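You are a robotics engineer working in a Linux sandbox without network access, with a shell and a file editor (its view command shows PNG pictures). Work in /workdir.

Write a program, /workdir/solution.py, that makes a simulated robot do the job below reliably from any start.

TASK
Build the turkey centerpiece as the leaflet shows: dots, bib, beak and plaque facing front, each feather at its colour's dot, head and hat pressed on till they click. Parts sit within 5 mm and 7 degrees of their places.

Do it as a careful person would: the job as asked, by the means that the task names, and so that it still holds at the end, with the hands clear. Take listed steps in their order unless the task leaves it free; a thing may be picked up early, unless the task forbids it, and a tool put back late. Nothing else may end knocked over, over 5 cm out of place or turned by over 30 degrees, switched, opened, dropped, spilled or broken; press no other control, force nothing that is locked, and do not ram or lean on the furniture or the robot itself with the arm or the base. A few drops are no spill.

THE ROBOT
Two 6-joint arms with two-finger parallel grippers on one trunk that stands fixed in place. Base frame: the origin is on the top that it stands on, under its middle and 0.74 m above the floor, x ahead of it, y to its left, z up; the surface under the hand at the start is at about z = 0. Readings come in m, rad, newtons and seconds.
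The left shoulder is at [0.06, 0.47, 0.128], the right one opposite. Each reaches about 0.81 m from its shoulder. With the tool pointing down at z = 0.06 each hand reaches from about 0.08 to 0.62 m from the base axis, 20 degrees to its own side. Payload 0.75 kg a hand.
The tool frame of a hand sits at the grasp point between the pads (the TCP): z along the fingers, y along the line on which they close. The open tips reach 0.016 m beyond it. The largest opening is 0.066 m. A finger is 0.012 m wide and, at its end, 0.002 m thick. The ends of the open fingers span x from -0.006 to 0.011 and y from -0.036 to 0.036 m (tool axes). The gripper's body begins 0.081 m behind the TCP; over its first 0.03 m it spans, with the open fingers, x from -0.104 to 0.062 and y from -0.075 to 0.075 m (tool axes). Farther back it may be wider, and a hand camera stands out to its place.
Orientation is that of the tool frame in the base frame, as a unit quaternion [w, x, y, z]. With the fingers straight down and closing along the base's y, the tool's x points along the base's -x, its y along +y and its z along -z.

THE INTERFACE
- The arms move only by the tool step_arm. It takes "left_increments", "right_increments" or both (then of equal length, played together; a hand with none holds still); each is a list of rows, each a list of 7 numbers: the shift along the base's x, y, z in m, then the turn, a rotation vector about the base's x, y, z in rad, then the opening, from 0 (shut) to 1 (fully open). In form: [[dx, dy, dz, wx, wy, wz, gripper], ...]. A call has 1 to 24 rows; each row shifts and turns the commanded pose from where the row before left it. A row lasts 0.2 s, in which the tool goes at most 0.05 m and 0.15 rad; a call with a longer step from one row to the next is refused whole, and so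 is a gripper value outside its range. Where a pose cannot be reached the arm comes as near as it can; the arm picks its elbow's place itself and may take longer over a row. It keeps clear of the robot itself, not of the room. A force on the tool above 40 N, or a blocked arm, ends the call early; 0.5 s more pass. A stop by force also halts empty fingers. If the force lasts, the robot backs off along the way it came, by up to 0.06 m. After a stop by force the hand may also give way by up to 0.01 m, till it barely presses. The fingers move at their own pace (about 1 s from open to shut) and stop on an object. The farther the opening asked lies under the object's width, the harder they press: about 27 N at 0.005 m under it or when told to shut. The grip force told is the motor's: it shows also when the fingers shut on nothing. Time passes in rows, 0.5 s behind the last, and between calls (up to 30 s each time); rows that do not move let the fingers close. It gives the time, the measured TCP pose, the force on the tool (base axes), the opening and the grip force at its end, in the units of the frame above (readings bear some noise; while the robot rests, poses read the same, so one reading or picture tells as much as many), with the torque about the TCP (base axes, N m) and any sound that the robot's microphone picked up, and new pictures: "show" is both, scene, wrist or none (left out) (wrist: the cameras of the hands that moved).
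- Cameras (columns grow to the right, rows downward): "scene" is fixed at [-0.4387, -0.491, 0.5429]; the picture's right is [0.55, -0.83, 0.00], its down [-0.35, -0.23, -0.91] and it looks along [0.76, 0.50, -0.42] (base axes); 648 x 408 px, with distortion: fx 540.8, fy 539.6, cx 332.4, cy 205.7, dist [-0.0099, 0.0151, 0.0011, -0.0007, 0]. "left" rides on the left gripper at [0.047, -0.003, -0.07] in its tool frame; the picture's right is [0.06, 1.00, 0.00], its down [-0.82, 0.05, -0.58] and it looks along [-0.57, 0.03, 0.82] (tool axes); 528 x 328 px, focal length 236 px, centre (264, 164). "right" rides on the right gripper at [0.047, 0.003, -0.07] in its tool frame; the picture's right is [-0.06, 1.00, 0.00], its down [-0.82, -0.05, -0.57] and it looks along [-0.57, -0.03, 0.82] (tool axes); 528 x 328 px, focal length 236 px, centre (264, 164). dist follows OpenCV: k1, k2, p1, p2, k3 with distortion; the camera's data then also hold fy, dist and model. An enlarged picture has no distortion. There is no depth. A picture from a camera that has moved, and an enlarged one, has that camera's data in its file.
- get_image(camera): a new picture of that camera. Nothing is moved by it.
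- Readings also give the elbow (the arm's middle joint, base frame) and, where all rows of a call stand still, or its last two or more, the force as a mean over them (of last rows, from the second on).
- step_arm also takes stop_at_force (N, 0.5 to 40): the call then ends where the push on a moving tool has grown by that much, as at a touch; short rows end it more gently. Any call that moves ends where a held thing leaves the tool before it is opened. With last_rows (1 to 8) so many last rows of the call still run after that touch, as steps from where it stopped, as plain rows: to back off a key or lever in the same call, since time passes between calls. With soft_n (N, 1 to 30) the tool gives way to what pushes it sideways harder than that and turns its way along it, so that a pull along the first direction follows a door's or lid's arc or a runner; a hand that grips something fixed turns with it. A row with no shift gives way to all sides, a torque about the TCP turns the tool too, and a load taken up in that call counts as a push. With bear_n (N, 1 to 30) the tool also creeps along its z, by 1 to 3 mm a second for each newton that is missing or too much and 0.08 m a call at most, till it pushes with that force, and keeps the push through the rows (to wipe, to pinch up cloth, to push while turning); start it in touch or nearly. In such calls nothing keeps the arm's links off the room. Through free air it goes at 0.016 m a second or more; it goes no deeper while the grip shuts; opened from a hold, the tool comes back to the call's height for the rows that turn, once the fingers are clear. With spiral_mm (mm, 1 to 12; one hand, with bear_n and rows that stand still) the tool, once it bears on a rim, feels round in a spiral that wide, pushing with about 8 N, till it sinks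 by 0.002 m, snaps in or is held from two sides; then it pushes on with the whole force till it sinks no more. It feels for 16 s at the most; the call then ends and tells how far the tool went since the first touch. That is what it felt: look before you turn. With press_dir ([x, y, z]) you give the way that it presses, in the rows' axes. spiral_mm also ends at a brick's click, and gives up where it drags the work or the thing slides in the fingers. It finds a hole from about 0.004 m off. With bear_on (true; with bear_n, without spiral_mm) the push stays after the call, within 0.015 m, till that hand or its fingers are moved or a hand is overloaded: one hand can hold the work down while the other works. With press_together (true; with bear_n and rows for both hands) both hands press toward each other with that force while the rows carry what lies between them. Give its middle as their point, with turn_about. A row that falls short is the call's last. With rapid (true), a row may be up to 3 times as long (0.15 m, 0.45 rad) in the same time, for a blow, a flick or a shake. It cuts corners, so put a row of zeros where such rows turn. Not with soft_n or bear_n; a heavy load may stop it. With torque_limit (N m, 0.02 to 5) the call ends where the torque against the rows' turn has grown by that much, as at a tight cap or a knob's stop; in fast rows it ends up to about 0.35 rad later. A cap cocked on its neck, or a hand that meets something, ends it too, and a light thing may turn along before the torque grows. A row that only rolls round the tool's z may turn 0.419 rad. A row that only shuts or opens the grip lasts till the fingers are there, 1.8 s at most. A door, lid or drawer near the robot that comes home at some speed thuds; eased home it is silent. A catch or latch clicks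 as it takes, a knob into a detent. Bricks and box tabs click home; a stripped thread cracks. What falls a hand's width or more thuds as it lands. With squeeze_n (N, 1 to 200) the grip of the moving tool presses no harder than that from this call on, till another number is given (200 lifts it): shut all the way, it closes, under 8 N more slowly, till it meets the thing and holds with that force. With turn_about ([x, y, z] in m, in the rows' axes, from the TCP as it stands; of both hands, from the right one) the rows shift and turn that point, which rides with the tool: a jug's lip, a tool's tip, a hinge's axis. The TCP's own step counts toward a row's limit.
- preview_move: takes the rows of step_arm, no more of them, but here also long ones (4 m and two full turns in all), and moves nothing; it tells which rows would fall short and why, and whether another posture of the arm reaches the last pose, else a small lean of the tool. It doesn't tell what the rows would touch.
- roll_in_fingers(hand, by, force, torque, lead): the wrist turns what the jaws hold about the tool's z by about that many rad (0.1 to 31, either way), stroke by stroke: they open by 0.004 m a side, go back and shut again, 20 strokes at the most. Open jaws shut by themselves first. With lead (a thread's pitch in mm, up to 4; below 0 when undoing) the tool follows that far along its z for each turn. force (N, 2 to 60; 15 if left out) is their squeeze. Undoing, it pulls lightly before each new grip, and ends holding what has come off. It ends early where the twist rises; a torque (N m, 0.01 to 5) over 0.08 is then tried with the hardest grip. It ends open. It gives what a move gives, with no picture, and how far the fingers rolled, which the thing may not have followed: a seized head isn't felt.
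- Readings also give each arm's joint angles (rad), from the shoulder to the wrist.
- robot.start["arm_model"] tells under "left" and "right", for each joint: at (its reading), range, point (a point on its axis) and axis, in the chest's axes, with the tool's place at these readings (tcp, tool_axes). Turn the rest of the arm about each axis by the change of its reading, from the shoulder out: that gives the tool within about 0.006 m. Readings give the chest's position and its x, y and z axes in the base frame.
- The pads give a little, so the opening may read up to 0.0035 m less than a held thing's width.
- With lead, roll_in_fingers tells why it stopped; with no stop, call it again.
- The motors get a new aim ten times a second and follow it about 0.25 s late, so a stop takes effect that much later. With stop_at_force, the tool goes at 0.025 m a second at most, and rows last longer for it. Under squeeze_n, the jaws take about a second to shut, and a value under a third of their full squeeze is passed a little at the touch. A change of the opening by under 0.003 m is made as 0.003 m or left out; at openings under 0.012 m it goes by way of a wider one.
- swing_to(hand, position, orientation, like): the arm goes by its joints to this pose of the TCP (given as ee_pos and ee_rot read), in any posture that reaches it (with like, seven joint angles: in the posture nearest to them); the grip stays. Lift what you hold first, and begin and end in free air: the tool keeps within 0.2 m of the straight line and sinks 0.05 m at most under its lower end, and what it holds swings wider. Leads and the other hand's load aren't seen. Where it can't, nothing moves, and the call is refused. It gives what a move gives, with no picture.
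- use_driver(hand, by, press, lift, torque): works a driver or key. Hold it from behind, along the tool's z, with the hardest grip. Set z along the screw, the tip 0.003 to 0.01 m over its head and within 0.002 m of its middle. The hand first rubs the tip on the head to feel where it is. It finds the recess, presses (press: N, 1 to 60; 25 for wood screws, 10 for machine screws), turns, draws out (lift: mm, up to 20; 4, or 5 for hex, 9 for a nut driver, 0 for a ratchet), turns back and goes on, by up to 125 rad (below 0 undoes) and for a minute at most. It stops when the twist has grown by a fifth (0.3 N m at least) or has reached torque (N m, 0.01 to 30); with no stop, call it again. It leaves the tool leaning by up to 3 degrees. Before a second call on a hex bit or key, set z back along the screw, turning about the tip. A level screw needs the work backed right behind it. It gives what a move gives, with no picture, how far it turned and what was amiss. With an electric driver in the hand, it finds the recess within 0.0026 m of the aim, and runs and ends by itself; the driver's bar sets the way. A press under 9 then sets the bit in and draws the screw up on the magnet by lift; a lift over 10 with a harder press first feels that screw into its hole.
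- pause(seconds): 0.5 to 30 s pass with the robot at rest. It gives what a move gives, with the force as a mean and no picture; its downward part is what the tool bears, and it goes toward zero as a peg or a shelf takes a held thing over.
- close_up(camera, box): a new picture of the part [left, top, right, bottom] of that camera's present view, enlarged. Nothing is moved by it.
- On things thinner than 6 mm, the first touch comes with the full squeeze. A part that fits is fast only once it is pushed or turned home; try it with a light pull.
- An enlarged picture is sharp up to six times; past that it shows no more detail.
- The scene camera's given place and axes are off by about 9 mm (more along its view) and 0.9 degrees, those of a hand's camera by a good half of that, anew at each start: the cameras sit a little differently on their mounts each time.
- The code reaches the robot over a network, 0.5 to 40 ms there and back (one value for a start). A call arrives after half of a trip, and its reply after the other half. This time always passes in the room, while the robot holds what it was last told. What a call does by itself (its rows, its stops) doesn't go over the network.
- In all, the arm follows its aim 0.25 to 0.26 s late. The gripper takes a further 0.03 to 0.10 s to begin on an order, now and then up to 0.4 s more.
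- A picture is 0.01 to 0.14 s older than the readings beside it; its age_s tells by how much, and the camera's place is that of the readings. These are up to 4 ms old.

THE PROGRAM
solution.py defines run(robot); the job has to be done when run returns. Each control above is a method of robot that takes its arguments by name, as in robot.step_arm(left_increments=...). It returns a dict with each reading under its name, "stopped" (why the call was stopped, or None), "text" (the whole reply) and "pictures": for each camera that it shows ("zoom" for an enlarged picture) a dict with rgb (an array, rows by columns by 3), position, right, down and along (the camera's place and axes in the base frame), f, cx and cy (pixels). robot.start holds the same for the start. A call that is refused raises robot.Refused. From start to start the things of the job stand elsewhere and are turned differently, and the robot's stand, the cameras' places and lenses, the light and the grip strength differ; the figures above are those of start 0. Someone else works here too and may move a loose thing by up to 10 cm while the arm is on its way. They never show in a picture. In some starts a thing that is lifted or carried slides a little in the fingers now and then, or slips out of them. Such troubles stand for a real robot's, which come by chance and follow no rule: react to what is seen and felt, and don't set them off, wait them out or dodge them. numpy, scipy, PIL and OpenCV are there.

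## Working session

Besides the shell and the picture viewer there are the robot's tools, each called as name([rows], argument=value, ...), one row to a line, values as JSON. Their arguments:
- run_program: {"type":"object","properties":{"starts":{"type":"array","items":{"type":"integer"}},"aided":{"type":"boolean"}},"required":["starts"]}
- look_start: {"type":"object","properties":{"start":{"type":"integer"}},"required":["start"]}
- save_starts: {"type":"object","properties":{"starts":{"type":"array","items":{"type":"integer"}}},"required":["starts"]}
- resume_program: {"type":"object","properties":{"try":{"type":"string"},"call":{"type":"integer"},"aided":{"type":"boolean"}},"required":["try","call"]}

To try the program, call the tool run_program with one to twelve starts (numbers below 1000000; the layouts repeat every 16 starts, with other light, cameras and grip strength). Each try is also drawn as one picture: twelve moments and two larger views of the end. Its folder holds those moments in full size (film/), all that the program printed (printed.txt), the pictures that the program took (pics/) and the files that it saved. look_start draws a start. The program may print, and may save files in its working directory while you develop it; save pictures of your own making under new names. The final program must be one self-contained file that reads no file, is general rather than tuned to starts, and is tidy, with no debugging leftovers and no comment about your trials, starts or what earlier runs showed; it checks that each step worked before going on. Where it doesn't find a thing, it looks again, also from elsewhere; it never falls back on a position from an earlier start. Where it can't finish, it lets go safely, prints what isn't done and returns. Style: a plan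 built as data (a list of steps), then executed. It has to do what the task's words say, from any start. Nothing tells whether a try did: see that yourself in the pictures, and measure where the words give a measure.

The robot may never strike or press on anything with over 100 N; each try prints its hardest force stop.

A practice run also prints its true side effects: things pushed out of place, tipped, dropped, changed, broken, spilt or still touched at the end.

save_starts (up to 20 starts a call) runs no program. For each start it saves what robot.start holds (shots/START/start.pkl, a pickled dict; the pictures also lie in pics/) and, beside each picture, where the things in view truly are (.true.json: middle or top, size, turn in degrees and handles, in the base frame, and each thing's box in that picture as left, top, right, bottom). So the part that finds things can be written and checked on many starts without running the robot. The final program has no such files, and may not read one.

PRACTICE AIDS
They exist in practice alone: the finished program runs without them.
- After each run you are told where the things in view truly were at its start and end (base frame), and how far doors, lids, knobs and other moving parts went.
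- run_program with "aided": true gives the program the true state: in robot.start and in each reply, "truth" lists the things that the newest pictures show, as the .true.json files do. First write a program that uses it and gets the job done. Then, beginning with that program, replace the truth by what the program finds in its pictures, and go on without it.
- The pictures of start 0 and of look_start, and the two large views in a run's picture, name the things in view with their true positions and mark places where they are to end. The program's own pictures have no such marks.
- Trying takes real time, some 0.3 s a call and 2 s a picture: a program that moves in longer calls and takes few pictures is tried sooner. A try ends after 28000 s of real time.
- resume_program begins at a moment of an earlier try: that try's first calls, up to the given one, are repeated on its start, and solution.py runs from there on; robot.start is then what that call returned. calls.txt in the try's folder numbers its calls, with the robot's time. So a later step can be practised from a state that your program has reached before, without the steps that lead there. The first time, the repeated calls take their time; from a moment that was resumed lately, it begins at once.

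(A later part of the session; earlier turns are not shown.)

```bash
cd /workdir && cat src/62* src/64* src/70* src/72*
```

```text
# ---------------------------------------------------------------- learning how the readings err

def sighting(view, found, place, angle):
    """A fitted pose in its camera's frame, and the weights for a miss from it."""
    axes = np.kron(np.eye(2), view.camera[:3, :3].T)
    cov = axes @ found.cov @ axes.T + spread(place, angle)
    return inverse(view.camera) @ found.pose, np.linalg.cholesky(np.linalg.inv(cov)).T


def shaky(view, pose, place, angle):
    """Covariance of a thing's pose as seen by a camera whose own pose is only known so well."""
    arm = lever(pose[:3, 3] - view.camera[:3, 3])
    return arm @ spread(place, angle) @ arm.T


def adjust(room, sightings):
    """Sets both arms' flaws and the plinth's pose so as to explain the sightings best.
    A sighting is (arm, posture, pose seen, weights): of the plinth, or without a posture of the fingers."""
    plinth = room.things["plinth"]
    guess = plinth.pose if plinth.known else np.eye(4)

    def misses(values):
        for arm, flaws in zip(room.arms, values[:-3].reshape(2, -1)):
            arm.set_flaws(flaws * FLAW_SIZES)
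        pose = shift(*(guess[:2, 3] + values[-3:-1] * 0.01)) @ turn(EZ, heading(guess) + values[-1] * 0.03)
        if plinth.known:
            plinth.put(pose)
        rows = [values[:-3], values[-3:] * 0.01]
        for arm, joints, seen, weights in sightings:
            expected = inverse(arm.mount) if joints is None else inverse(arm.tool_at(joints) @ arm.mount) @ pose
            rows.append(weights @ offset(seen, expected))
        return np.concatenate(rows)

    first = np.r_[np.concatenate([arm.flaws / FLAW_SIZES for arm in room.arms]), 0, 0, 0]
    return misses(least_squares(misses, first, loss="soft_l1", f_scale=2.5, ftol=1e-3, diff_step=None).x)


def sight_fingers(room, arm):
    """Sightings of the arm's own fingertips, half shut and wide open."""
    sightings = []
    for opening in (WIDE_OPEN, 26 * MM):
        arm.open_to(opening)
        shape = hand_shape(round(arm.opening, 4))
        view = room.look(arm, carry(arm.pose, shape.solids[0].points[:4] * [[[1, 1, 1]], [[1, -1, 1]]]).reshape(-1, 3), 45)
        found = fit(view, shape, arm.pose, shaky(view, arm.pose, 5 * MM, 0.5 * DEG), rounds=5)
        if found.support > 0.7:
            sightings.append((arm, None, *sighting(view, found, 0.4 * MM, 0.3 * DEG)))
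    arm.open_to(WIDE_OPEN)
    return sightings


def varied(postures, first, count):
    """So many of the postures, as unlike as can be, in an order that makes the way short."""
    postures, chosen = np.array(postures), [first]
    for _ in range(count):
        chosen.append(postures[cdist(postures, chosen).min(1).argmax()])
    for k in range(1, count):
        chosen[k:] = sorted(chosen[k:], key=lambda joints: travel(chosen[k - 1], joints))
    return chosen[1:]


def sight_plinth(room, arm, sightings):
    """Adds sightings of the plinth from many postures of one arm, learning from each."""
    plinth, missed = room.things["plinth"], 0
    postures = room.viewpoints(arm, plinth.middle, (0.4, 0.47), (48, 62, 76))
    postures = room.clear_postures(arm, postures, arm.partner.parts())
    for count, joints in enumerate(varied(list(postures), arm.joints, 8)):
        room.go(arm, joints)
        rough = count - missed < 3
        view = room.look(arm, carry(plinth.pose, plinth.shape.points), 30 if rough else 12)
        found = room.sight(view, plinth, shaky(view, plinth.pose, 6 * MM, (2.5 if rough else 1.2) * DEG))
        if found.support > 0.7:
            sightings.append((arm, arm.joints, *sighting(view, found, 0.5 * MM, 0.1 * DEG)))
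            adjust(room, sightings)
        else:
            missed += 1
        if missed > 2:
            plinth.forget()
            raise Setback("the plinth is no longer where it was seen")


# ---------------------------------------------------------------- finding things

TURNS_TO_TRY = {"plinth": 2, "fan": 2, "plaque": 2, "body": 72, "head": 72}


def upright(place, angle):
    """Covariance of the pose of a thing that stands on the table."""
    return spread([place, place, 1 * MM], [0.4 * DEG, 0.4 * DEG, angle])


def paint_map(room, view, thing):
    """For every other pixel: 1 where it looks like the thing, -1 where not, 0 where something known is in the way."""
    tones, coarse = tone(view.colours(pixel_grid(view, 2), 0.8)), pixel_grid(view, 6)
    like = np.max([likeness(tones, solid.paint) for solid in thing.shape.solids if solid.outlined], axis=0)
    gaps = 2 * int(30 * thing.shape.radius) + 1
    like = cv2.morphologyEx(like, cv2.MORPH_CLOSE, np.ones((gaps, gaps), np.uint8))
    depth = trace(view, coarse.reshape(-1, 2), room.standing([thing]) + view.arms)[0].reshape(coarse.shape[:2])
    hidden = cv2.dilate(cv2.resize(np.isfinite(depth).astype(np.uint8), like.shape[::-1]), np.ones((5, 5), np.uint8))
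    return np.where(hidden, 0, 2 * like - 1)


def spot(room, views, thing, allowed):
    """The pose on the table at which the thing covers most of its own colours in the views, or None.
    allowed tells which of an array of places come into question. A leaflet is taken to face the robot."""
    shape, maps = thing.shape, [paint_map(room, view, thing) for view in views]

    def scores(trials):
        places = (trials[:, :1] + 1j * trials[:, 1:2]) + np.exp(1j * trials[:, 2:]) * (shape.probes[:, :2] @ [1, 1j])
        points = np.stack(np.broadcast_arrays(places.real, places.imag, shape.probes[:, 2]), -1)
        values = np.array([cv2.remap(chart, (view.project(points)[0] / 2 - 0.5).astype(np.float32), None, cv2.INTER_LINEAR)
                           for view, chart in zip(views, maps)]).swapaxes(0, 1).reshape(len(trials), -1)
        readable = (thing.kind != "leaflet") | (np.sin(trials[:, 2] - np.arctan2(trials[:, 1], trials[:, 0])) < -0.3)
        return np.where(allowed(trials[:, :2]) & readable, values.sum(1) / np.sqrt(abs(values).sum(1) + 30), -1)

    seeds = np.vstack([view.table_points(pixel_grid(view, 2)[chart > 0.2], shape.centre[2])
                       for view, chart in zip(views, maps)])
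    seeds = seeds[allowed(seeds[:, :2])]
    if len(seeds) < 10:
        return None
    for width, count in ((1, 4000), (0.6, 2000), (0.3, 1000), (0.12, 700), (0.05, 500)):
        scatter = np.array([shape.radius / 3, shape.radius / 3, 3 * width]) * width
        trials = seeds[room.random.integers(len(seeds), size=count)] + room.random.normal(size=(count, 3)) * scatter
        merits = scores(trials)
        seeds = trials[np.argsort(-merits)[:count // 40]]
    return shift(*seeds[0, :2]) @ turn(EZ, seeds[0, 2]) if merits.max() > 2 else None


def survey(room):
    """Whole pictures from above that between them show all of the table; other ones at each call."""
    places = box(range(40, 720, 40), range(-620, 640, 40), (20,))
    wanted, views = np.ones(len(places)), []
    for arm in room.free_arms:
        room.park(arm.partner)
        side = np.sign(arm.shoulder[1, 3])
        postures = [joints for target in box((200, 450), (100 * side, 420 * side), (0,))
                    for joints in room.viewpoints(arm, target, (0.43,), (65, 80))]
        postures = room.clear_postures(arm, room.random.permutation(postures), arm.partner.parts())
        postures = list(itertools.islice(postures, 80))
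        shown = np.array([in_sight(view, places, view.arms) / (1 + (cdist(places, [view.camera[:3, 3]])[:, 0] / 0.55) ** 6)
                          for view in (room.bare_view(arm, joints) for joints in postures)])
        for _ in range(4):
            best = (shown @ wanted / (1 + 0.3 * travel(arm.joints, postures))).argmax()
            room.peer(arm, postures[best])
            views.append(room.look(arm))
            wanted *= 1 - 0.7 * shown[best]
    return views


def go_and_see(room, thing, pose, tried, elevations=(45, 58, 72)):
    """Takes a free hand to where its camera shows a thing at this pose well, and returns that arm.
    It shuns the directions in tried, and adds the new one."""
    middle, marks, reach = carry(pose, thing.shape.centre), carry(pose, thing.shape.probes), 0.2 + thing.shape.radius
    flat = thing.kind in ("fan", "plaque", "holder", "feather")
    others, ranked, best = room.standing(room.load_of(thing)), [], (-np.inf,)
    for arm in room.free_arms:
        for joints in room.viewpoints(arm, middle, (reach, reach + 0.06, reach + 0.12), elevations):
            away = (arm.tool_at(joints) @ arm.mount)[:3, 3] - middle
            merit = flat * abs(unit(away) @ pose[:3, 1]) - 2 * np.linalg.norm(away) - 0.3 * travel(arm.joints, joints)
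            merit -= sum(np.exp(4 * (unit(away) @ way - 1)) for way in tried)
            ranked.append((merit, arm, joints, unit(away)))
    obstacles = {arm: Obstacles(others + [(thing.shape, pose)] + arm.partner.parts(arm.partner.rest)) for arm in room.arms}
    for merit, arm, joints, way in sorted(ranked, key=lambda entry: -entry[0]):
        if merit > best[0] and arm.is_clear(joints, obstacles[arm], room.floor):
            view = room.bare_view(arm, joints)
            merit -= 2 * np.mean(~in_sight(view, marks, others + view.arms[:3]))
            best = max(best, (merit, arm, joints, way), key=lambda entry: entry[0])
    if len(best) == 1:
        raise Setback(f"no hand can get a view of the {thing.name}")
    _, arm, joints, way = best
    tried.append(way)
    room.park(arm.partner)
    room.peer(arm, joints)
    return arm


def identify(room, thing, guess):
    """Has a close look at where a thing seems to be. Tells whether it is there, and if so puts it down as known."""
    tried, unsure = [], 0
    while len(tried) < 2 + min(unsure, 3):
        arm = go_and_see(room, thing, guess, tried)
        rough = spot(room, [room.look(arm)], thing, lambda places: cdist(places, [guess[:2, 3]])[:, 0] < 0.13)
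        if rough is None:
            return False
        view = room.look(arm, carry(rough, thing.shape.points), 20)
        turns, others = TURNS_TO_TRY.get(thing.kind, 1), room.scenery([thing])
        found = fit(view, thing.shape, rough, upright(2 * MM + thing.shape.radius / 20, 4 * DEG), others)
        pose, sure = face_front(view, thing.shape, found.pose, others, turns) if turns > 1 else (found.pose, True)
        found = room.sight(view, thing, upright(2 * MM, (10 if turns > 2 else 2) * DEG), pose)
        if sure and found.support > 0.6:
            thing.put(level(found.pose))
            return True
        guess, unsure = rough, unsure + (found.support > 0.45)
    return False


def find(room, thing, views):
    """Finds a thing near where it last was, or else in the views of the whole table, which it renews if need be."""
    if thing.last_seen is not None and identify(room, thing, level(thing.last_seen)):
        return
    for _ in range(3):
        views[:] = views or survey(room)
        refuted = [(9, 9)]
        for _ in range(3):
            guess = spot(room, views, thing, lambda places: on_table(places) & (cdist(places, refuted).min(1) > 0.08))
            if guess is None:
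                break
            if identify(room, thing, guess):
                return
            refuted.append(guess[:2, 3])
        views.clear()
    raise Setback(f"the {thing.name} is nowhere to be seen")


def find_feathers(room, feathers):
    """Finds which slot of the holder each of the feathers stands in, and how it leans."""
    holder, tried = room.things["holder"], []
    blade = box((-7, 0, 7), (0,), range(50, 105, 9))
    while feathers:
        if len(tried) == 4:
            raise Setback(f"the {feathers[0].name} is not in the holder")
        arm = go_and_see(room, holder, holder.pose, tried, (50, 60))
        view = room.look(arm, carry(holder.pose, box((-120, 120), (-65, 65), (0, 125))))
        options = []
        for pose in (holder.pose, holder.pose @ turn(EZ, np.pi)):
            slots = [pose @ shift(x, y, 6 * MM) for x, y in HOLDER_SLOTS]
            tones = tone(view.colours(view.project(np.array([carry(slot, blade) for slot in slots]))[0]))
            match = np.array([likeness(tones, feather.shape.solids[0].paint).mean(1) for feather in feathers])
            places = linear_sum_assignment(-match)[1]
            options.append((match[range(len(feathers)), places].sum(), [slots[place] for place in places]))
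        for feather, slot in zip(feathers, max(options, key=lambda option: option[0])[1]):
            feather.put(slot, holder)
        for feather in feathers:
            found = room.sight(view, feather, spread([2 * MM, 2 * MM, 1 * MM], 4 * DEG))
            feather.put(found.pose, holder) if found.support > 0.55 else feather.forget()
        feathers = [feather for feather in feathers if not feather.known]


def find_missing(room):
    """Finds all that isn't known, the big things first."""
    views = []
    for thing in room.things.values():
        if thing.local is None and thing.kind != "feather":
            find(room, thing, views)
        if thing.kind == "holder":
            find_feathers(room, [other for other in room.things.values() if other.kind == "feather" and not other.known])


def calibrate(room):
    """Learns how each arm's readings err, from looks at its own fingers and at the plinth."""
    plinth, sightings = room.things["plinth"], []
    for arm in room.arms:
        room.rise(arm)
    for arm in room.arms:
        room.park(arm.partner)
        postures = room.viewpoints(arm, np.array([0.3, 0.15 * np.sign(arm.shoulder[1, 3]), 0]), (0.42,), (75,))
        room.go(arm, min(room.clear_postures(arm, postures, arm.partner.parts()), key=lambda q: travel(q, arm.joints)))
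        room.look(arm)
        sightings += sight_fingers(room, arm)
    adjust(room, sightings)
    find(room, plinth, [])
    for arm in sorted(room.arms, key=lambda arm: -travel(arm.joints, arm.rest)):
        room.park(arm.partner)
        sight_plinth(room, arm, sightings)


# ---------------------------------------------------------------- where to hold a part

ALL_ROUND = range(0, 360, 15)
FACES = (90, 270)
FINGER_ROOM = 8 * MM


@dataclass
class Grip:
    """The tool's pose in a part's frame, the part's width there, and how much this hold is to be shunned."""
    pose: np.ndarray
    width: float
    fault: float

    @property
    def gape(self):
        return min(self.width + 2 * FINGER_ROOM, WIDE_OPEN)


def pinches(point, width, azimuths, lean, overlap, fault=0.0):
    """Grips that close level on a point, the fingers leaning by up to so many degrees
    and their tips reaching overlap beyond it. Lengths are in millimetres."""
    grips = []
    for azimuth, angle in itertools.product(azimuths, range(-lean, lean + 1, 10)):
        across = bearing(azimuth * DEG, 0)
        along = carry(turn(across, angle * DEG), -EZ)
        pose = pointing(along, across, np.array(point) * MM) @ shift(-3 * MM, 0, (overlap - 16) * MM)
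        grips.append(Grip(pose, width * MM, fault + (angle / 90) ** 2))
    return grips


GRIPS = {
    "plinth": pinches((0, 29.2, 27), 33.5, FACES, 0, 4) + pinches((0, -35, 27), 37, FACES, 0, 4, 0.3),
    "fan": pinches((0, 0, 62), 18.6, FACES, 40, 12),
    "feather": pinches((0, 0, 88), 7.1, FACES, 50, 12),
    "body": pinches((0, 0, 79), 19.2, ALL_ROUND, 50, 4),
    "head": pinches((0, 0, 16), 38, (0, 15, 30, 150, 165, 180, 195, 210, 330, 345), 50, 8),
    "hat": pinches((0, 0, 15), 25.3, ALL_ROUND, 50, 6),
    "plaque": [grip for x in (-45, -30, 0, 30, 45) for grip in pinches((x, 0, 27), 12, FACES, 50, 6, abs(x) / 150)],
}


def stand_off(tool):
    """Where the tool waits before it goes in, and after it has let go."""
    return shift(z=25 * MM) @ tool @ shift(z=-50 * MM)


def way_in(tool):
    return [stand_off(tool), tool @ shift(z=-22 * MM), tool]


def best_of(room, thing, options):
    """The best option that the arm can reach with room to spare, or None.
    An option is (arm, grip, the tool poses that it takes, ...)."""
    obstacles, ranked, best = Obstacles(room.standing([thing])), [], (-np.inf, None)
    for option in options:
        arm, grip, tools = option[:3]
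        postures = list(itertools.takewhile(lambda joints: joints is not None, (arm.joints_for(t, 0.03) for t in tools)))
        if len(postures) == len(tools):
            ranked.append((4 * min(0.25, *map(leeway, postures)) - grip.fault, postures, option))
    for merit, postures, option in sorted(ranked, key=lambda entry: -entry[0]):
        if merit + 1 <= best[0]:
            break
        gap = 12 * MM
        for joints in postures:
            if gap > 2.5 * MM:
                gap = min(gap, option[0].margins(joints, obstacles, option[1].gape)[0])
        if gap > 2.5 * MM and merit + gap / (12 * MM) > best[0]:
            best = merit + gap / (12 * MM), option
    return best[1]


def ways_to_carry(room, thing, start, goals, depth):
    """Options for taking a thing at one pose and setting it down at any of the goals, so deep."""
    for arm, grip in itertools.product(room.arms, GRIPS[thing.kind]):
        taking = way_in(start @ grip.pose)
        if all(arm.joints_for(tool, 0.03) is not None for tool in taking):
            for goal in goals:
                above = goal @ shift(z=depth + 30 * MM) @ grip.pose
                yield arm, grip, [above, *way_in(goal @ grip.pose), *taking], goal


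# ---------------------------------------------------------------- taking, moving and letting go

def recheck(room, arm, thing, doubt):
    """Corrects a standing thing's pose by a look from where the arm is."""
    tilt = (4 if thing.kind == "feather" else 0.4) * DEG
    view = room.look(arm, carry(thing.pose, thing.shape.points), 20)
    found = room.sight(view, thing, spread([doubt, doubt, 1 * MM], [tilt, tilt, 3 * DEG]))
    if found.support < 0.55:
        thing.forget()
        raise Setback(f"the {thing.name} is not where it was")
    thing.put(found.pose, thing.base)


def take(room, arm, thing, grip):
    arm.open_to(grip.gape)
    room.go(arm, arm.reach(stand_off(thing.pose @ grip.pose)))
    recheck(room, arm, thing, 4 * MM)
    arm.glide(way_in(thing.pose @ grip.pose)[1])
    recheck(room, arm, thing, 1.5 * MM)
    arm.settle(thing.pose @ grip.pose)
    arm.open_to(0)
    arm.held, arm.hold = thing, grip
    thing.put(arm.pose @ inverse(grip.pose), arm)
    if not -5 * MM < arm.opening - grip.width < 2.5 * MM:
        raise Setback(f"the fingers did not close on the {thing.name}")


def let_go(arm, base=None):
    """Opens the fingers, leaves what they held to its new base, and draws back."""
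    thing, arm.held = arm.held, None
    thing.put(thing.pose, base)
    arm.open_to(arm.hold.gape)
    for tool in way_in(arm.pose)[1::-1]:
        arm.glide(tool)


def slide_path(room, thing, goal):
    """Poses along a clear way over the table from the thing's place to the goal, or None."""
    obstacles, start = Obstacles(room.standing([thing])), level(thing.pose)
    rim = thing.shape.skin[thing.shape.skin[:, 2] > 20 * MM]
    rim = rim[(abs(rim[:, :2]) > rim[:, :2].max(0) - 3 * MM).any(1)]
    ends = np.array([[*pose[:2, 3], heading(pose)] for pose in (start, goal)])
    ends[1, 2] = ends[0, 2] + offset(start, goal)[5]
    wanted = min(14 * MM, obstacles.gap(carry(start, rim)) - 1 * MM)
    for boldness in np.linspace(0, 1, 400):
        stops = np.array([ends[0], *ends + room.random.normal(size=(2, 3)) * [0.06, 0.06, 0.3] * boldness, ends[1]])
        if boldness > 0.5 and room.random.random() < 0.5:
            stops[2:, 2] -= 2 * np.pi * np.sign(ends[1, 2] - ends[0, 2])
        path = [shift(x, y) @ turn(EZ, yaw) for a, b in zip(stops, stops[1:])
                for x, y, yaw in np.linspace(a, b, int(np.linalg.norm((b - a) * [1, 1, 0.13]) / (8 * MM)) + 2)[1:]]
        if all(obstacles.gap(carry(pose, rim)) > wanted for pose in room.random.permutation(path)):
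            return path
    return None


def slide(room, thing, path):
    """Slides a thing along as much of the path as one hold allows."""
    obstacles = Obstacles(room.standing([thing]))

    def stretch(arm, grip):
        postures = []
        for tool in [stand_off(thing.pose @ grip.pose)] + [pose @ grip.pose for pose in path]:
            joints = arm.joints_for(tool, 0.06)
            if joints is None or arm.margins(joints, obstacles, grip.gape)[0] < 6 * MM:
                break
            if postures and abs(joints - postures[-1]).max() > 1 or arm.joints_for(stand_off(tool), 0.03) is None:
                break
            postures.append(joints)
        return postures[1:]

    holds = [(arm, grip, stretch(arm, grip)) for arm in room.arms for grip in GRIPS[thing.kind]]
    arm, grip, postures = max(holds, key=lambda hold: len(hold[2]) - hold[1].fault)
    if not postures:
        raise Setback(f"no hand can slide the {thing.name}")
    room.park(arm.partner)
    take(room, arm, thing, grip)
    arm.follow(np.array(postures), touching=True)
    let_go(arm)
    thing.put(level(thing.pose))
    return arm
```

```bash
cd /workdir && cat src/74* src/76* dev/hooks.py dev/e12.py
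```

```text
# ---------------------------------------------------------------- lining a held part up with its place

def watch_posts(room, arm, base, hover, tools):
    """Two postures from which the other arm sees the held part at hover and its base, from different sides.
    They leave room for the working arm at the given tool poses."""
    watcher, thing = arm.partner, arm.held
    spot = hover[:3, 3]
    working = [arm.parts(arm.reach(tool)) + [(thing.shape, tool @ thing.local)] for tool in tools]
    pair = [(thing.shape, hover), (base.shape, base.pose)]
    hiders = arm.parts(arm.reach(hover @ inverse(thing.local))) + room.standing([thing, base])
    marks = [carry(pose, shape.skin) for shape, pose in pair]
    marks = np.vstack([room.random.permutation(points[cdist(points, [spot])[:, 0] < 70 * MM])[:20] for points in marks])
    postures = room.viewpoints(watcher, spot, (0.22, 0.29), (22, 34, 46))
    rated = []
    for joints in room.clear_postures(watcher, postures, itertools.chain(*working), 0.05):
        view = room.bare_view(watcher, joints)
        away = view.camera[:3, 3] - spot
        depth = trace(view, view.project(marks)[0], hiders + watcher.parts(joints, WIDE_OPEN)[:1])[0]
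        shown = np.mean(depth > np.linalg.norm(marks - view.camera[:3, 3], axis=1))
        slant = 1 - abs(unit(away)[2] - 0.55) - 0.4 * (unit(away) @ hover[:3, 0]) ** 4
        ease = 1 + 0.3 * min(leeway(joints), 0.3) - 0.1 * travel(watcher.joints, joints)
        rated.append((joints, unit(away), shown ** 2 * slant * ease / np.sqrt(np.linalg.norm(away))))
    if not rated:
        raise Setback(f"the {watcher.side} arm finds no place to watch from")
    postures, ways, merits = map(np.array, zip(*rated))
    pairs = np.outer(merits, merits) * (0.1 + np.sqrt(np.maximum(1 - (ways @ ways.T) ** 2, 0)))
    chosen = sorted(np.unravel_index(pairs.argmax(), pairs.shape), key=lambda index: merits[index])
    return postures[chosen]


def compare(room, camera_arm, thing, base, cov):
    """Corrects the thing's pose, known to within cov, by a picture that shows it along with its base.
    Returns the new covariance, or None if the picture does not show both."""
    near = carry(base.pose, base.shape.skin)
    near = near[cdist(near, [thing.pose[:3, 3]])[:, 0] < thing.shape.radius + 45 * MM]
    view = room.look(camera_arm, np.r_[carry(thing.pose, thing.shape.points), near])
    anchor = room.sight(view, base, shaky(view, base.pose, 1.5 * MM, 0.4 * DEG) + spread(1 * MM, 0.6 * DEG))
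    if anchor.support < 0.35:
        return None
    seen_base, arm = anchor.pose @ inverse(base.pose), lever(thing.pose[:3, 3] - base.pose[:3, 3])
    sight_line = np.r_[thing.pose[:3, 3] - view.camera[:3, 3], 0, 0, 0]
    noise = arm @ anchor.cov @ arm.T + np.outer(sight_line, sight_line) * 0.006 ** 2
    found = room.sight(view, thing, 1.5 * (cov + noise) + spread(0.8 * MM, 0.6 * DEG), seen_base @ thing.pose)
    if found.support < 0.35:
        return None
    noise += found.cov
    gain = cov @ np.linalg.inv(cov + noise + spread(0.1 * MM, 0.15 * DEG))
    thing.put(nudge(thing.pose, gain @ offset(thing.pose, inverse(seen_base) @ found.pose)), thing.base)
    return cov - gain @ cov


# ---------------------------------------------------------------- putting a held part into its seat

@dataclass
class Seat:
    """A part's pose on its base, how deep it goes in, and in how many turns it looks the same.
    foot gives the half sizes of a sharp-edged foot; a part without one has a lead-in of its own."""
    part: str
    base: str
    pose: np.ndarray
    depth: float
    turns: int = 1
    foot: tuple = ()
    clicks: bool = False


def entry(seat, signs):
    """A part's poses, seen from its seat: those that lead up to the rim, and those within it.
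    A sharp foot dips one corner in, slantwise, finds the two walls there, and then comes upright."""
    if not seat.foot:
        return [shift(z=seat.depth + height * MM) for height in (12, 8, 4)], [shift(z=seat.depth - 7 * MM)]
    foot, press = np.array(seat.foot) * MM, 1.3 * MM
    lean = np.minimum(np.arcsin(2.25 * MM / foot), 15 * DEG)
    tilted = turn(EY, signs[0] * lean[0]) @ turn(EX, -signs[1] * lean[1]) @ shift(*(-foot * signs))
    poses = [shift(*(signs * (foot + np.minimum(-foot * np.sin(lean) - height, press))), seat.depth + height) @ tilted
             for height in np.array([11, 7, 3, -5.5]) * MM]
    return poses[:3], [poses[3], shift(*(signs * press), 1 * MM)]


def track_plinth(room, arm):
    """Follows the plinth, which slides a little when a part is pushed into it."""
    plinth = room.things["plinth"]
    view = room.look(arm, carry(plinth.pose, plinth.shape.points), 15)
    doubt = shaky(view, plinth.pose, 1 * MM, 0.3 * DEG) + spread([4 * MM, 4 * MM, 0], [0, 0, 2 * DEG])
    found = room.sight(view, plinth, doubt)
    if found.support > 0.45:
        plinth.put(level(found.pose))


class Seating:
    """One arm fits the part that it holds while the other watches."""

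    def __init__(self, room, arm, seat, local):
        self.room, self.arm, self.watcher, self.seat, self.local = room, arm, arm.partner, seat, local
        self.part, self.base = room.things[seat.part], room.things[seat.base]
        self.cov = spread(3 * MM, 2 * DEG)
        corners = itertools.product((-1, 1), repeat=2) if seat.foot else [(1, 1)]
        ways = [entry(seat, np.array(signs)) for signs in corners]
        options = [(arm, arm.hold, [self.tool_for(pose) for pose in above + within], above, within)
                   for above, within in ways]
        tools, self.above, self.within = (best_of(room, self.part, options) or options[0])[2:]
        self.hover = self.above.pop(0)
        self.posts = watch_posts(room, arm, self.base, self.goal @ self.hover,
                                 [tools[0], tools[3], *way_in(tools[-1])])

    @property
    def goal(self):
        return self.base.pose @ self.local

    @property
    def height(self):
        """How far the part stands out of its seat."""
        return (inverse(self.goal) @ self.part.pose)[2, 3]

    def tool_for(self, pose):
        return self.goal @ pose @ inverse(self.part.local)

    def check(self, arm):
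        cov = compare(self.room, arm, self.part, self.base, self.cov)
        self.cov = self.cov if cov is None else cov
        return cov is not None

    def line_up(self):
        """Measures the hovering part against its base from two sides and from the hand that holds it."""
        seen = 0
        for post in sorted(self.posts, key=lambda joints: travel(joints, self.watcher.joints)):
            self.room.peer(self.watcher, post)
            seen += self.check(self.watcher)
        return seen + self.check(self.arm)

    def enter(self):
        """Leads the part past the rim; tells whether it got there."""
        for pose in self.above:
            self.arm.glide(self.tool_for(pose))
        for pose in self.within:
            self.arm.glide(self.tool_for(pose), 2.5 * MM, touching=True)
        return self.height < self.seat.depth - (1.5 if self.seat.clicks else 3) * MM

    def push_home(self):
        """Pushes ever harder till the part is down, or has clicked; tells whether it is."""
        for beyond in range(6, 40, 4) if self.seat.clicks else (2, 5, 8):
            aside = (inverse(self.goal) @ self.part.pose)[:2, 3]
            heard = self.arm.glide(self.tool_for(shift(*aside, -beyond * MM)), 2.5 * MM, touching=True)
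            if "click" in heard if self.seat.clicks else self.height < 2 * MM:
                return True
        return False

    def back_off(self):
        way_out = self.goal[:3, 2] * (self.hover[2, 3] - self.height)
        self.arm.glide(shift(*way_out) @ self.arm.pose, 4 * MM, touching=True)
        self.arm.glide(self.tool_for(self.hover))
        track_plinth(self.room, self.watcher)
        self.cov = self.cov + spread(1.5 * MM, 1.5 * DEG)


# ======== dev hooks
import pickle, time
np.set_printoptions(precision=2, suppress=True, linewidth=220)
DEV = dict(views=[], calls=0, truth={}, log=[], t0=time.time())
NAMES = {'turkey plinth':'plinth','tail fan':'fan','turkey body':'body','turkey head':'head','pilgrim hat':'hat','thanks plaque':'plaque','feather holder':'holder','turkey leaflet':'leaflet'}
LOG = open('dev.txt', 'w')
def say(*a):
    print('[%d]' % DEV['calls'], *a, file=LOG, flush=True)
def note_truth(r):
    for t in r.get('truth', []) or []:
        DEV['truth'][NAMES.get(t['name'], t['name'])] = t
class Spy:
    def __init__(s, robot):
        s.r = robot; s.start = robot.start; s.Refused = robot.Refused; note_truth(robot.start)
    def __getattr__(s, n):
        f = getattr(s.r, n)
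        def call(**a):
            r = f(**a); DEV['calls'] += 1; DEV['last'] = r; note_truth(r)
            if 'left_ft_force' in r: DEV['felt'] = r
            DEV['log'].append((n, a, {k: v for k, v in r.items() if k not in ('pictures', 'text')}))
            return r
        return call
def true_pose(name):
    t = DEV['truth'][name]
    P = shift(*t['centre'][:2], t['foot_top_z'][0]) @ turn(EZ, t['yaw'] * DEG)
    return P @ shift(y=5 * MM) if name == 'head' else P
_look = Room.look
def look(self, arm, *a, **k):
    v = _look(self, arm, *a, **k)
    v.rec = dict(call=DEV['calls'], side=arm.side, camera=v.camera, gains=arm.gains, f=v.focal, cx=v.picture['cx'], cy=v.picture['cy'], joints=arm.joints,
                 things={n: t.pose for n, t in self.things.items() if t.known}, arms=[(b.opening, [p for _, p in b.parts()]) for b in self.arms], fits=[],
                 truth=DEV['last'].get('truth'), why=DEV.get('why'))
    DEV['views'].append(v.rec)
    return v
Room.look = look
_sight = Room.sight
def sight(self, view, thing, cov, pose=None):
    f = _sight(self, view, thing, cov, pose); p = thing.pose if pose is None else pose
    view.rec['fits'].append((thing.name, p, cov, f.pose, f.cov, f.support, f.count)); e = offset(p, f.pose)
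    if not DEV.get('quiet'): say('   sight', thing.name, view.rec['side'], 'sup %.2f n %d' % (f.support, f.count), e[:3] / MM, e[3:] / DEG)
    return f
Room.sight = sight
_follow=Arm.follow
def follow(arm,path,touching=False,push=0.):
    q0,sag=arm.joints,arm.sag;h=_follow(arm,path,touching,push)
    DEV.setdefault('moves',[]).append(dict(call=DEV['calls'],side=arm.side,q0=q0,path=path,q=arm.joints,sag=sag,touching=touching,held=arm.held and arm.held.kind));return h
Arm.follow=follow
def dump():
    pickle.dump(DEV.get('moves'),open('moves.pkl','wb'))
    pickle.dump(DEV['views'], open('views.pkl', 'wb')); pickle.dump((DEV['log'], DEV['truth']), open('log.pkl', 'wb'))
    say('cpu %.0f s, wall %.0f s' % (time.process_time(), time.time() - DEV['t0']))
def run(robot):
    try: run2(Spy(robot))
    except Setback as e: say('SETBACK', e); print('SETBACK', e)
    finally: dump()
def true_err(room,n):
    G=room.things['plinth'].pose@inverse(true_pose('plinth'));e=offset(G@true_pose(n),room.things[n].pose)
    return '%s %.1f/%.0f'%(n.split()[0],np.linalg.norm(e[:2])/MM,e[5]/DEG)
_identify=identify
def identify(room,thing,guess):
    ok=_identify(room,thing,guess);say('identify',thing.name,guess[:2,3],ok);return ok
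def run2(robot):
    room=Room(robot);calibrate(room);find_missing(room)
    say(*[true_err(room,n) for n in room.things]);print(*[true_err(room,n) for n in room.things])
```

```bash
cd /workdir && cat dev/prep.py dev/e10.py dev/e11.py dev/c3.py dev/fake.py dev/core.py dev/show.py dev/sub.py
```

```text
# dev: calibration + poses from truth
def prep(robot):
    room=Room(robot);T=room.things;S=[]
    for arm in room.arms: room.rise(arm)
    for arm in room.arms:
        side=np.sign(arm.shoulder[1,3])
        P=room.viewpoints(arm,np.array([.3,.15*side,0]),(.42,),(75,))
        room.go(arm,min(room.clear_postures(arm,P,arm.partner.parts()),key=lambda q:travel(q,arm.joints)))
        room.look(arm);S+=sight_fingers(room,arm);room.park(arm)
    adjust(room,S)
    T['plinth'].put(true_pose('plinth'));DEV['quiet']=1
    for arm in room.arms:
        sight_plinth(room,arm,S);room.park(arm)
    r=adjust(room,S);say('rms',r[39:].reshape(-1,6).std(0));DEV['quiet']=0
    DEV['G']=G=T['plinth'].pose@inverse(true_pose('plinth'))
    for n,t in T.items():
        if n in DEV['truth'] and n!='plinth': t.put(G@true_pose(n))
    for c in COLOURS:
        t=T[c+' feather']
        if t.known: t.put(t.pose,T['holder'])

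    return room
def refind(room,thing):
    thing.put(DEV['G']@true_pose(thing.name));say('refind',thing.name)
def tr(n):
    t=DEV['truth'][n];return '%s c %s yaw %s tilt %s z %s'%(n,t['centre'],t['yaw'],t['tilt'],t['foot_top_z'])
JOBS=[('fan','plinth',shift(0,56*MM,21*MM),11*MM,1)]+[(c+' feather','fan',fan_spoke(c)@shift(z=43*MM),23*MM,2) for c in 'yellow green orange red purple teal pink'.split()]+[('body','plinth',shift(0,-2*MM,21*MM),11*MM,1),('head','body',shift(z=84*MM),7*MM,1),('hat','head',shift(z=35.7*MM),7*MM,24),('plaque','plinth',shift(0,-60*MM,21*MM),11*MM,1)]
def set_plinth(room):
    T=room.things;pl=T['plinth'];ob=Obstacles(room.standing([pl]));sk=pl.shape.skin;sk=sk[sk[:,2]>.02]
    C=[(np.hypot(x-.31,y-.05)+abs(da)*.002,shift(x,y)@turn(EZ,np.arctan2(y-.47,x-.06)+(90+da)*DEG)) for x in np.arange(.22,.4,.01) for y in np.arange(-.1,.12,.01) for da in (-10,-5,0,5)]
    goal=next(P for c,P in sorted(C,key=lambda e:e[0]) if ob.gap(carry(P,sk))>.018)
    for k in range(4):
        e=offset(pl.pose,goal);say('plinth to go',e[:2]/MM,e[5]/DEG)
        if np.linalg.norm(e[:2])<16*MM and abs(e[5])<7*DEG: break
        path=slide_path(room,pl,goal);say('path',path and len(path))
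        arm=slide(room,pl,path)
        P=list(room.clear_postures(arm,room.viewpoints(arm,pl.middle,(.36,),(60,75)),arm.partner.parts()))
        room.peer(arm,min(P,key=lambda q:travel(q,arm.joints)))
        v=room.look(arm,carry(pl.pose,pl.shape.points),25);f=room.sight(v,pl,spread([8*MM,8*MM,.5*MM],np.array([.2,.2,6])*DEG));pl.put(level(f.pose));say(tr('plinth'))
SEATS=[Seat('fan','plinth',shift(0,56*MM,21*MM),11*MM,1,(66,9.3))]+[Seat(c+' feather','fan',fan_spoke(c)@shift(z=43*MM),23*MM,2) for c in 'yellow green orange red purple teal pink'.split()]+[Seat('body','plinth',shift(0,-2*MM,21*MM),11*MM,1,(20,14)),Seat('head','body',shift(z=84*MM),7*MM,1,(),True),Seat('hat','head',shift(z=35.7*MM),7*MM,24,(),True),Seat('plaque','plinth',shift(0,-60*MM,21*MM),11*MM,1,(60,6))]
def err(s):
    e=offset(s.goal,s.part.pose);R=s.goal[:3,:3];return np.r_[e[:3]@R/MM,e[3:]@R/DEG].round(1)
_check=Seating.check
def check(s,a):
    p=s.part.pose;ok=_check(s,a);R=s.goal[:3,:3];e=offset(p,s.part.pose)
    say('  cmp',a.side[0],*((e[:3]@R/MM,e[3:]@R/DEG,'sd',np.sqrt(np.diag(R.T@s.cov[:3,:3]@R))/MM) if ok else ['failed']));return ok
Seating.check=check
_glide=Arm.glide
def glide(arm,pose,*a,**k):
    h=_glide(arm,pose,*a,**k);s=DEV.get('s')
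    if s and arm.held:
        e=offset(pose@s.part.local,s.part.pose);R=s.goal[:3,:3];L=DEV['last']
        say('    glide z %.1f miss'%(s.height/MM),(e[:3]@R/MM).round(1),(e[3:]@R/DEG).round(1),'F',(np.array(L[arm.side+'_ft_force'])@R).round(0),'op %.1f'%(arm.opening/MM),[l for l in h.split('\n') if 'heard' in l] or '')
        if k.get('touching') and s.seat.clicks and s.height<s.seat.depth+8*MM:
            keep=s.cov,s.part.local;s.cov=spread(1.5*MM,1*DEG);s.check(s.watcher);say('      seen',err(s),tr(s.part.name),tr(s.base.name)[-25:]);s.cov,s.part.local=keep
    return h
Arm.glide=glide
def job(room,seat,trials):
    T=room.things;thing,base=T[seat.part],T[seat.base];DEV['s']=None
    for k in range(3):
        o=best_of(room,thing,ways_to_carry(room,thing,thing.pose,[base.pose@seat.pose@turn(EZ,k*2*np.pi/seat.turns) for k in range(seat.turns)],seat.depth))
        if o is None: raise Setback('no carry')
        arm,grip,tools,goal=o;w=arm.partner;say('==',seat.part,arm.side,'lean %.0f'%np.degrees(np.arccos(-grip.pose[2,2])))
        room.park(w)
        try: take(room,arm,thing,grip);break
        except Setback as e:
            say(e)
            if arm.held: raise
            refind(room,thing)
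    arm.glide(thing.pose@shift(z=(45 if thing.kind=='feather' else 30)*MM)@grip.pose)
    s=Seating(room,arm,seat,inverse(base.pose)@goal)
    room.go(arm,arm.reach(s.tool_for(s.hover@shift(z=15*MM))));arm.glide(s.tool_for(s.hover));DEV['s']=s
    for k in range(trials+3):
        s.line_up();ok=s.enter();ok and say('  PUSH',s.push_home());say('  TRIAL',thing.kind,'IN' if ok else 'OUT',err(s))
        if ok and k>=trials: break
        s.back_off()
    else: raise Setback('would not go in')
    DEV['s']=None;let_go(arm,base);thing.put(s.goal,base);track_plinth(room,w);s.cov=spread(1*MM,2*DEG);s.check(w);say('  END',err(s),tr(seat.part))
def run2(robot):
    room=prep(robot);DEV['quiet']=1;set_plinth(room)
    for seat in SEATS[8:]: job(room,seat,3 if seat.foot else 0)
SEATS=[Seat('body','plinth',shift(0,-2*MM,21*MM),11*MM,1,(20,14)),Seat('head','body',shift(z=84*MM),7*MM,1,(),True),Seat('hat','head',shift(z=35.7*MM),7*MM,24,(),True)]
PRESS={'head':pinches((0,0,39),5,ALL_ROUND,10,2.3),'hat':pinches((0,0,6),27,ALL_ROUND,10,2.5)}
def err(s):
    e=offset(s.goal,s.part.pose);R=s.goal[:3,:3];return np.r_[e[:3]@R/MM,e[3:]@R/DEG].round(1)
def t2(n):
    t=DEV['truth'][n];return '%s %s t%s'%(n,[round(1000*x) for x in t['centre']],t['tilt'])
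def note(s,arm,tag,h=''):
    L=DEV['felt'];F=np.array(L[arm.side+'_ft_force']);e=err(s)
    keep=s.cov,s.part.local;s.cov=spread(1.5*MM,2*DEG);ok=s.check(arm.partner);v=err(s);s.cov,s.part.local=keep
    say('   ',tag,'read',e[:5],'seen',v[:5] if ok else None,'Fz %.0f op %.1f'%(F[2],arm.opening/MM),t2(s.part.name),t2(s.base.name),*[l for l in h.split('\n') if 'heard' in l])
    return v
def job(room,seat):
    T=room.things;thing,base=T[seat.part],T[seat.base]
    for k in range(3):
        o=best_of(room,thing,ways_to_carry(room,thing,thing.pose,[base.pose@seat.pose@turn(EZ,k*2*np.pi/seat.turns) for k in range(seat.turns)],seat.depth))
        if o is None: raise Setback('no carry')
        arm,grip,tools,goal=o;w=arm.partner;say('==',seat.part,arm.side,'lean %.0f'%np.degrees(np.arccos(-grip.pose[2,2])))
        room.park(w)
        try: take(room,arm,thing,grip);break
        except Setback as e:
            say(e)
            if arm.held: raise
            refind(room,thing)
    arm.glide(thing.pose@shift(z=30*MM)@grip.pose)
    s=Seating(room,arm,seat,inverse(base.pose)@goal)
    room.go(arm,arm.reach(s.tool_for(s.hover@shift(z=15*MM))));arm.glide(s.tool_for(s.hover))
    for k in range(5):
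        s.line_up()
        if not seat.clicks:
            if s.enter(): s.push_home();break
        else:
            arm.glide(s.tool_for(shift(z=13*MM)));arm.glide(s.tool_for(shift(z=9.5*MM)))
            for j in range(6):
                e=err(s)
                if np.hypot(*e[:2])<.9 and 7.5<e[2]<11: break
                arm.glide(s.tool_for(shift(z=9.5*MM)))
            note(s,arm,'near%d'%j)
            for F in (1,3,6):
                h=arm.glide(s.tool_for(shift(z=4*MM)),2.5*MM,touching=True,push=F);v=note(s,arm,'F%d'%F,h)
                if v[2]>6.5 and F>1 or 'click' in h: break
            if v[2]<6.2: arm.follow([arm.joints],touching=True);break
        s.back_off()
    else: raise Setback('would not go in')
    let_go(arm,base);thing.put(s.goal@shift(z=v[2]*MM if seat.clicks else 0),base);track_plinth(room,w);s.cov=spread(1*MM,2*DEG);s.check(w);say('  FREE',err(s),t2(seat.part),t2(seat.base))
    if not seat.clicks: thing.put(s.goal,base);return
    thing.put(s.goal@shift(z=s.height),base)
    o=best_of(room,thing,[(a,dataclasses.replace(g,fault=g.fault*30),way_in(thing.pose@g.pose)) for a in room.arms for g in PRESS[thing.kind]])
    arm,grip,tools=o;say('  press',arm.side,'lean %.0f'%np.degrees(np.arccos(-grip.pose[2,2])));w=arm.partner
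    room.park(w);take(room,arm,thing,grip)
    posts=watch_posts(room,arm,base,thing.pose,tools);room.peer(w,posts[-1]);s.cov=spread(2*MM,1*DEG);s.check(w);note(s,arm,'held')
    tool=shift(z=-s.height)@arm.pose
    for F in range(4,36,4):
        h=arm.follow([arm.reach(tool)],touching=True,push=F);v=note(s,arm,'F%d'%F,h)
        if 'click' in h or np.hypot(*v[:2])>7: break
    arm.follow([arm.joints],touching=True);let_go(arm,base);thing.put(s.goal,base);track_plinth(room,w);s.cov=spread(1.5*MM,2*DEG);s.check(w);say('  END',err(s),t2(seat.part),t2(seat.base));thing.put(s.goal,base)
import dataclasses
def run2(robot):
    room=prep(robot);DEV['quiet']=1;set_plinth(room)
    for seat in SEATS: job(room,seat)
exec(open('dev/offline.py').read())
def variants(goal,sym): return [goal@turn(EZ,k*2*np.pi/sym) for k in range(sym)]
def sim(room,P,verbose=False):
    T=room.things;keep={n:(t.base,t.local) for n,t in T.items()};out=[]
    try:
        T['plinth'].put(P)
        for n,b,seat,d,sym in JOBS:
            goal=T[b].pose@seat
            o=best_of(room,T[n],ways_to_carry(room,T[n],T[n].pose,variants(goal,sym),d)) if T[n].known else None
            if o is None:
                if 'feather' in n: return None
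                o2=best_of(room,T[n],[(a,g,[goal@shift(z=d+.03)@g.pose,*way_in(goal@g.pose)]) for a in room.arms for g in GRIPS[T[n].kind]])
                if o2 is None: return None
                out.append(n[:4]+(':RE' if T[n].known else ':??'))
            else: out.append('%s:%s%d'%(n[:4],o[0].side[0],np.degrees(np.arccos(-o[1].pose[2,2]))+.1))
            T[n].put(goal,T[b])
        return out
    finally:
        for n,t in T.items(): t.base,t.local=keep[n]
for n in range(16):
    room=layout(n);T=room.things;t0=time.time()
    if not T['holder'].known: T['holder'].put(T['purple feather'].pose@shift(0,-.045,-.006))
    ob=Obstacles(room.standing([T['plinth']]));sk=T['plinth'].shape.skin;sk=sk[sk[:,2]>.02]
    C=[(np.hypot(x-.31,y-.05)+abs(da)*.002,shift(x,y)@turn(EZ,np.arctan2(y-.47,x-.06)+(90+da)*DEG)) for x in np.arange(.22,.4,.01) for y in np.arange(-.1,.12,.01) for da in (-10,-5,0,5)]
    k=0
    for c,P in sorted(C,key=lambda e:e[0]):
        if ob.gap(carry(P,sk))<.018: continue
        k+=1;r=sim(room,P)
        if r or k>30: break
    print(n,k,P[:2,3],int(heading(P)/DEG-90),r and ' '.join(r),'%.1f'%(time.time()-t0),flush=True)
# kinematic stand-in for the robot: catches crashes before a real try
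import pickle,sys,os,json,glob,numpy as np
sys.path.insert(0,'/workdir/dev');import kin0
class Fake:
    class Refused(Exception): pass
    def __init__(s,n):
        s.start=pickle.load(open(f'/workdir/shots/{n}/start.pkl','rb'));s.state=dict(s.start);s.g={}
        s.start['truth']=[t for f in glob.glob(f'/workdir/shots/{n}/pics/*.true.json') for t in json.load(open(f))['things']]
    def step_arm(s,**a):
        s.state["t"]=0
        for h in('left','right'):
            rows=a.get(h+'_increments')
            if rows is None: continue
            assert 0<len(rows)<=24
            R=kin0.qR(s.state[h+'_ee_rot']);p=np.array(s.state[h+'_ee_pos'])
            for r in rows:
                assert np.linalg.norm(r[:3])<=.05 and np.linalg.norm(r[3:6])<=.15 and 0<=r[6]<=1
                p=p+r[:3];R=kin0.Rv(r[3:6])@R
            s.state[h+'_ee_rot']=kin0.Rq(R);s.state[h+'_ee_pos']=list(p);s.state[h+'_opening']=.066*rows[-1][6] or max(0,s.state[h+'_opening']-.017) if rows[-1][6] or s.g.get(h) else s.state[h+'_opening'];s.g[h]=rows[-1][6]
        return dict(s.state)
    def swing_to(s,hand,position,orientation): return dict(s.state)
    def get_image(s,camera): return dict(pictures=s.start['pictures'])
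    def close_up(s,camera,box):
        assert 0<=box[0]<box[2]<=528 and 0<=box[1]<box[3]<=328,box
        return dict(pictures=dict(zoom=s.start['pictures'][camera]))
if __name__=='__main__':
    os.makedirs('/tmp/fake',exist_ok=True);os.chdir('/tmp/fake');G={}
    exec(compile(open('/workdir/solution.py').read(),'solution.py','exec'),G)
    def fit(view,shape,pose,cov,others=(),rounds=4): return G['Fit'](pose,cov*.01,1.,100)
    G['fit']=fit;G['Room'].white_balance=lambda s,v:np.ones(3)
    G['run'](Fake(int(sys.argv[1])))
# dev: loads the sources and offers drawing + data helpers
import sys,glob,pickle,json,os,time
for f in sorted(glob.glob('/workdir/src/*.py')): exec(compile(open(f).read(),f,'exec'))
from PIL import Image
np.set_printoptions(precision=2,suppress=True,linewidth=200)
NAMES = {'turkey plinth':'plinth','tail fan':'fan','turkey body':'body','turkey head':'head','pilgrim hat':'hat','thanks plaque':'plaque','feather holder':'holder','turkey leaflet':'leaflet'}
def draw(view,things,others=(),im=None,col=(0,255,0),scale=1):
    if im is None: im=cv2.resize(np.clip(view.rgb*255,0,255).astype(np.uint8),None,fx=scale,fy=scale,interpolation=cv2.INTER_CUBIC)
    for i,(s,p) in enumerate(things):
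        e=visible_edges(view,s,p,[t for j,t in enumerate(things) if j!=i]+list(others),250)
        if e is not None:
            for u in (e.pixels+.5)*scale-.5: cv2.circle(im,tuple(int(x) for x in np.round(u*16)),10,col,-1,cv2.LINE_AA,4)
    return im
def plain(view): return np.clip(view.rgb*255,0,255).astype(np.uint8)
def sheet(ims,out,cols=3,scale=.8,rot=True,labels=None):
    h=max(i.shape[0] for i in ims);w=max(i.shape[1] for i in ims);rows=(len(ims)+cols-1)//cols;M=np.zeros((h*rows,w*cols,3),np.uint8)
    for k,i in enumerate(ims):
        i=np.ascontiguousarray(i[::-1,::-1] if rot else i)
        if labels is not None: cv2.putText(i,str(labels[k]),(4,20),0,.7,(255,255,0),2)
        M[k//cols*h:k//cols*h+i.shape[0],k%cols*w:k%cols*w+i.shape[1]]=i
    Image.fromarray(M).resize((int(M.shape[1]*scale),int(M.shape[0]*scale)),Image.LANCZOS).save(out)
def load_views(run):
    recs=pickle.load(open(run+'/views.pkl','rb'))
    files=[f for f in sorted(glob.glob(run+'/pics/*.png'),key=lambda f:int(os.path.basename(f).split('_')[0])) if not os.path.basename(f).startswith('000_') and 'scene' not in f]
    assert len(files)>=len(recs),(len(files),len(recs))
    out=[]
    for r,f in zip(recs,files):
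        v=View(dict(rgb=np.array(Image.open(f).convert('RGB')),f=r['f'],cx=r['cx'],cy=r['cy']),r['camera'],r['gains']);v.rec=r;v.file=f;out.append(v)
    return out
def arm_parts(r):
    return [p for o,P in r['arms'] for p in zip((hand_shape(round(o,4)),FOREARM,UPPER_ARM),P)]+[(POLE,np.eye(4)),(ARM_BASE,shift(.06,.47)),(ARM_BASE,shift(.06,-.47))]
def all_shapes():
    return {"plinth": plinth_shape(), "holder": holder_shape(), "leaflet": leaflet_shape(),"fan": fan_shape(), "plaque": plaque_shape(), "body": body_shape(), "head": head_shape(),"hat": hat_shape(), **{f"{c} feather": feather_shape(c) for c in COLOURS}}
# show.py RUN calls [scale]: pictures with the prior (red) and fitted (green) edges
exec(open('/workdir/dev/core.py').read())
S=all_shapes();ims=[];lab=[]
for run,calls in zip(sys.argv[1::2],sys.argv[2::2]):
  V={v.rec['call']:v for v in load_views(run if '/' in run else 'runs/'+run)}
  for c in calls.split(','):
    raw=c.endswith('r');v=V[int(c.rstrip('r'))];im=plain(v);im=np.clip(im*(140/max(np.percentile(im,80),60)),0,255).astype(np.uint8)
    for n,p,cov,fp,fc,sup,cnt in ([] if raw else v.rec['fits'][-3:]):
        oth=arm_parts(v.rec)+[(S[m],P) for m,P in v.rec['things'].items() if m!=n]
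        im=draw(v,[(S[n],fp)],oth,im)
    ims.append(im);lab.append('%s %s '%(c,v.rec['side'][0])+' '.join('%.2f'%f[5] for f in v.rec['fits'][-3:]))
sheet(ims,'/workdir/pics/a.png',cols=3,scale=1,labels=lab)
def sub(p,*pairs):
    s=open(p).read()
    for a,b in zip(pairs[::2],pairs[1::2]):
        assert a in s,(p,a);s=s.replace(a,b,1)
    open(p,'w').write(s)
```

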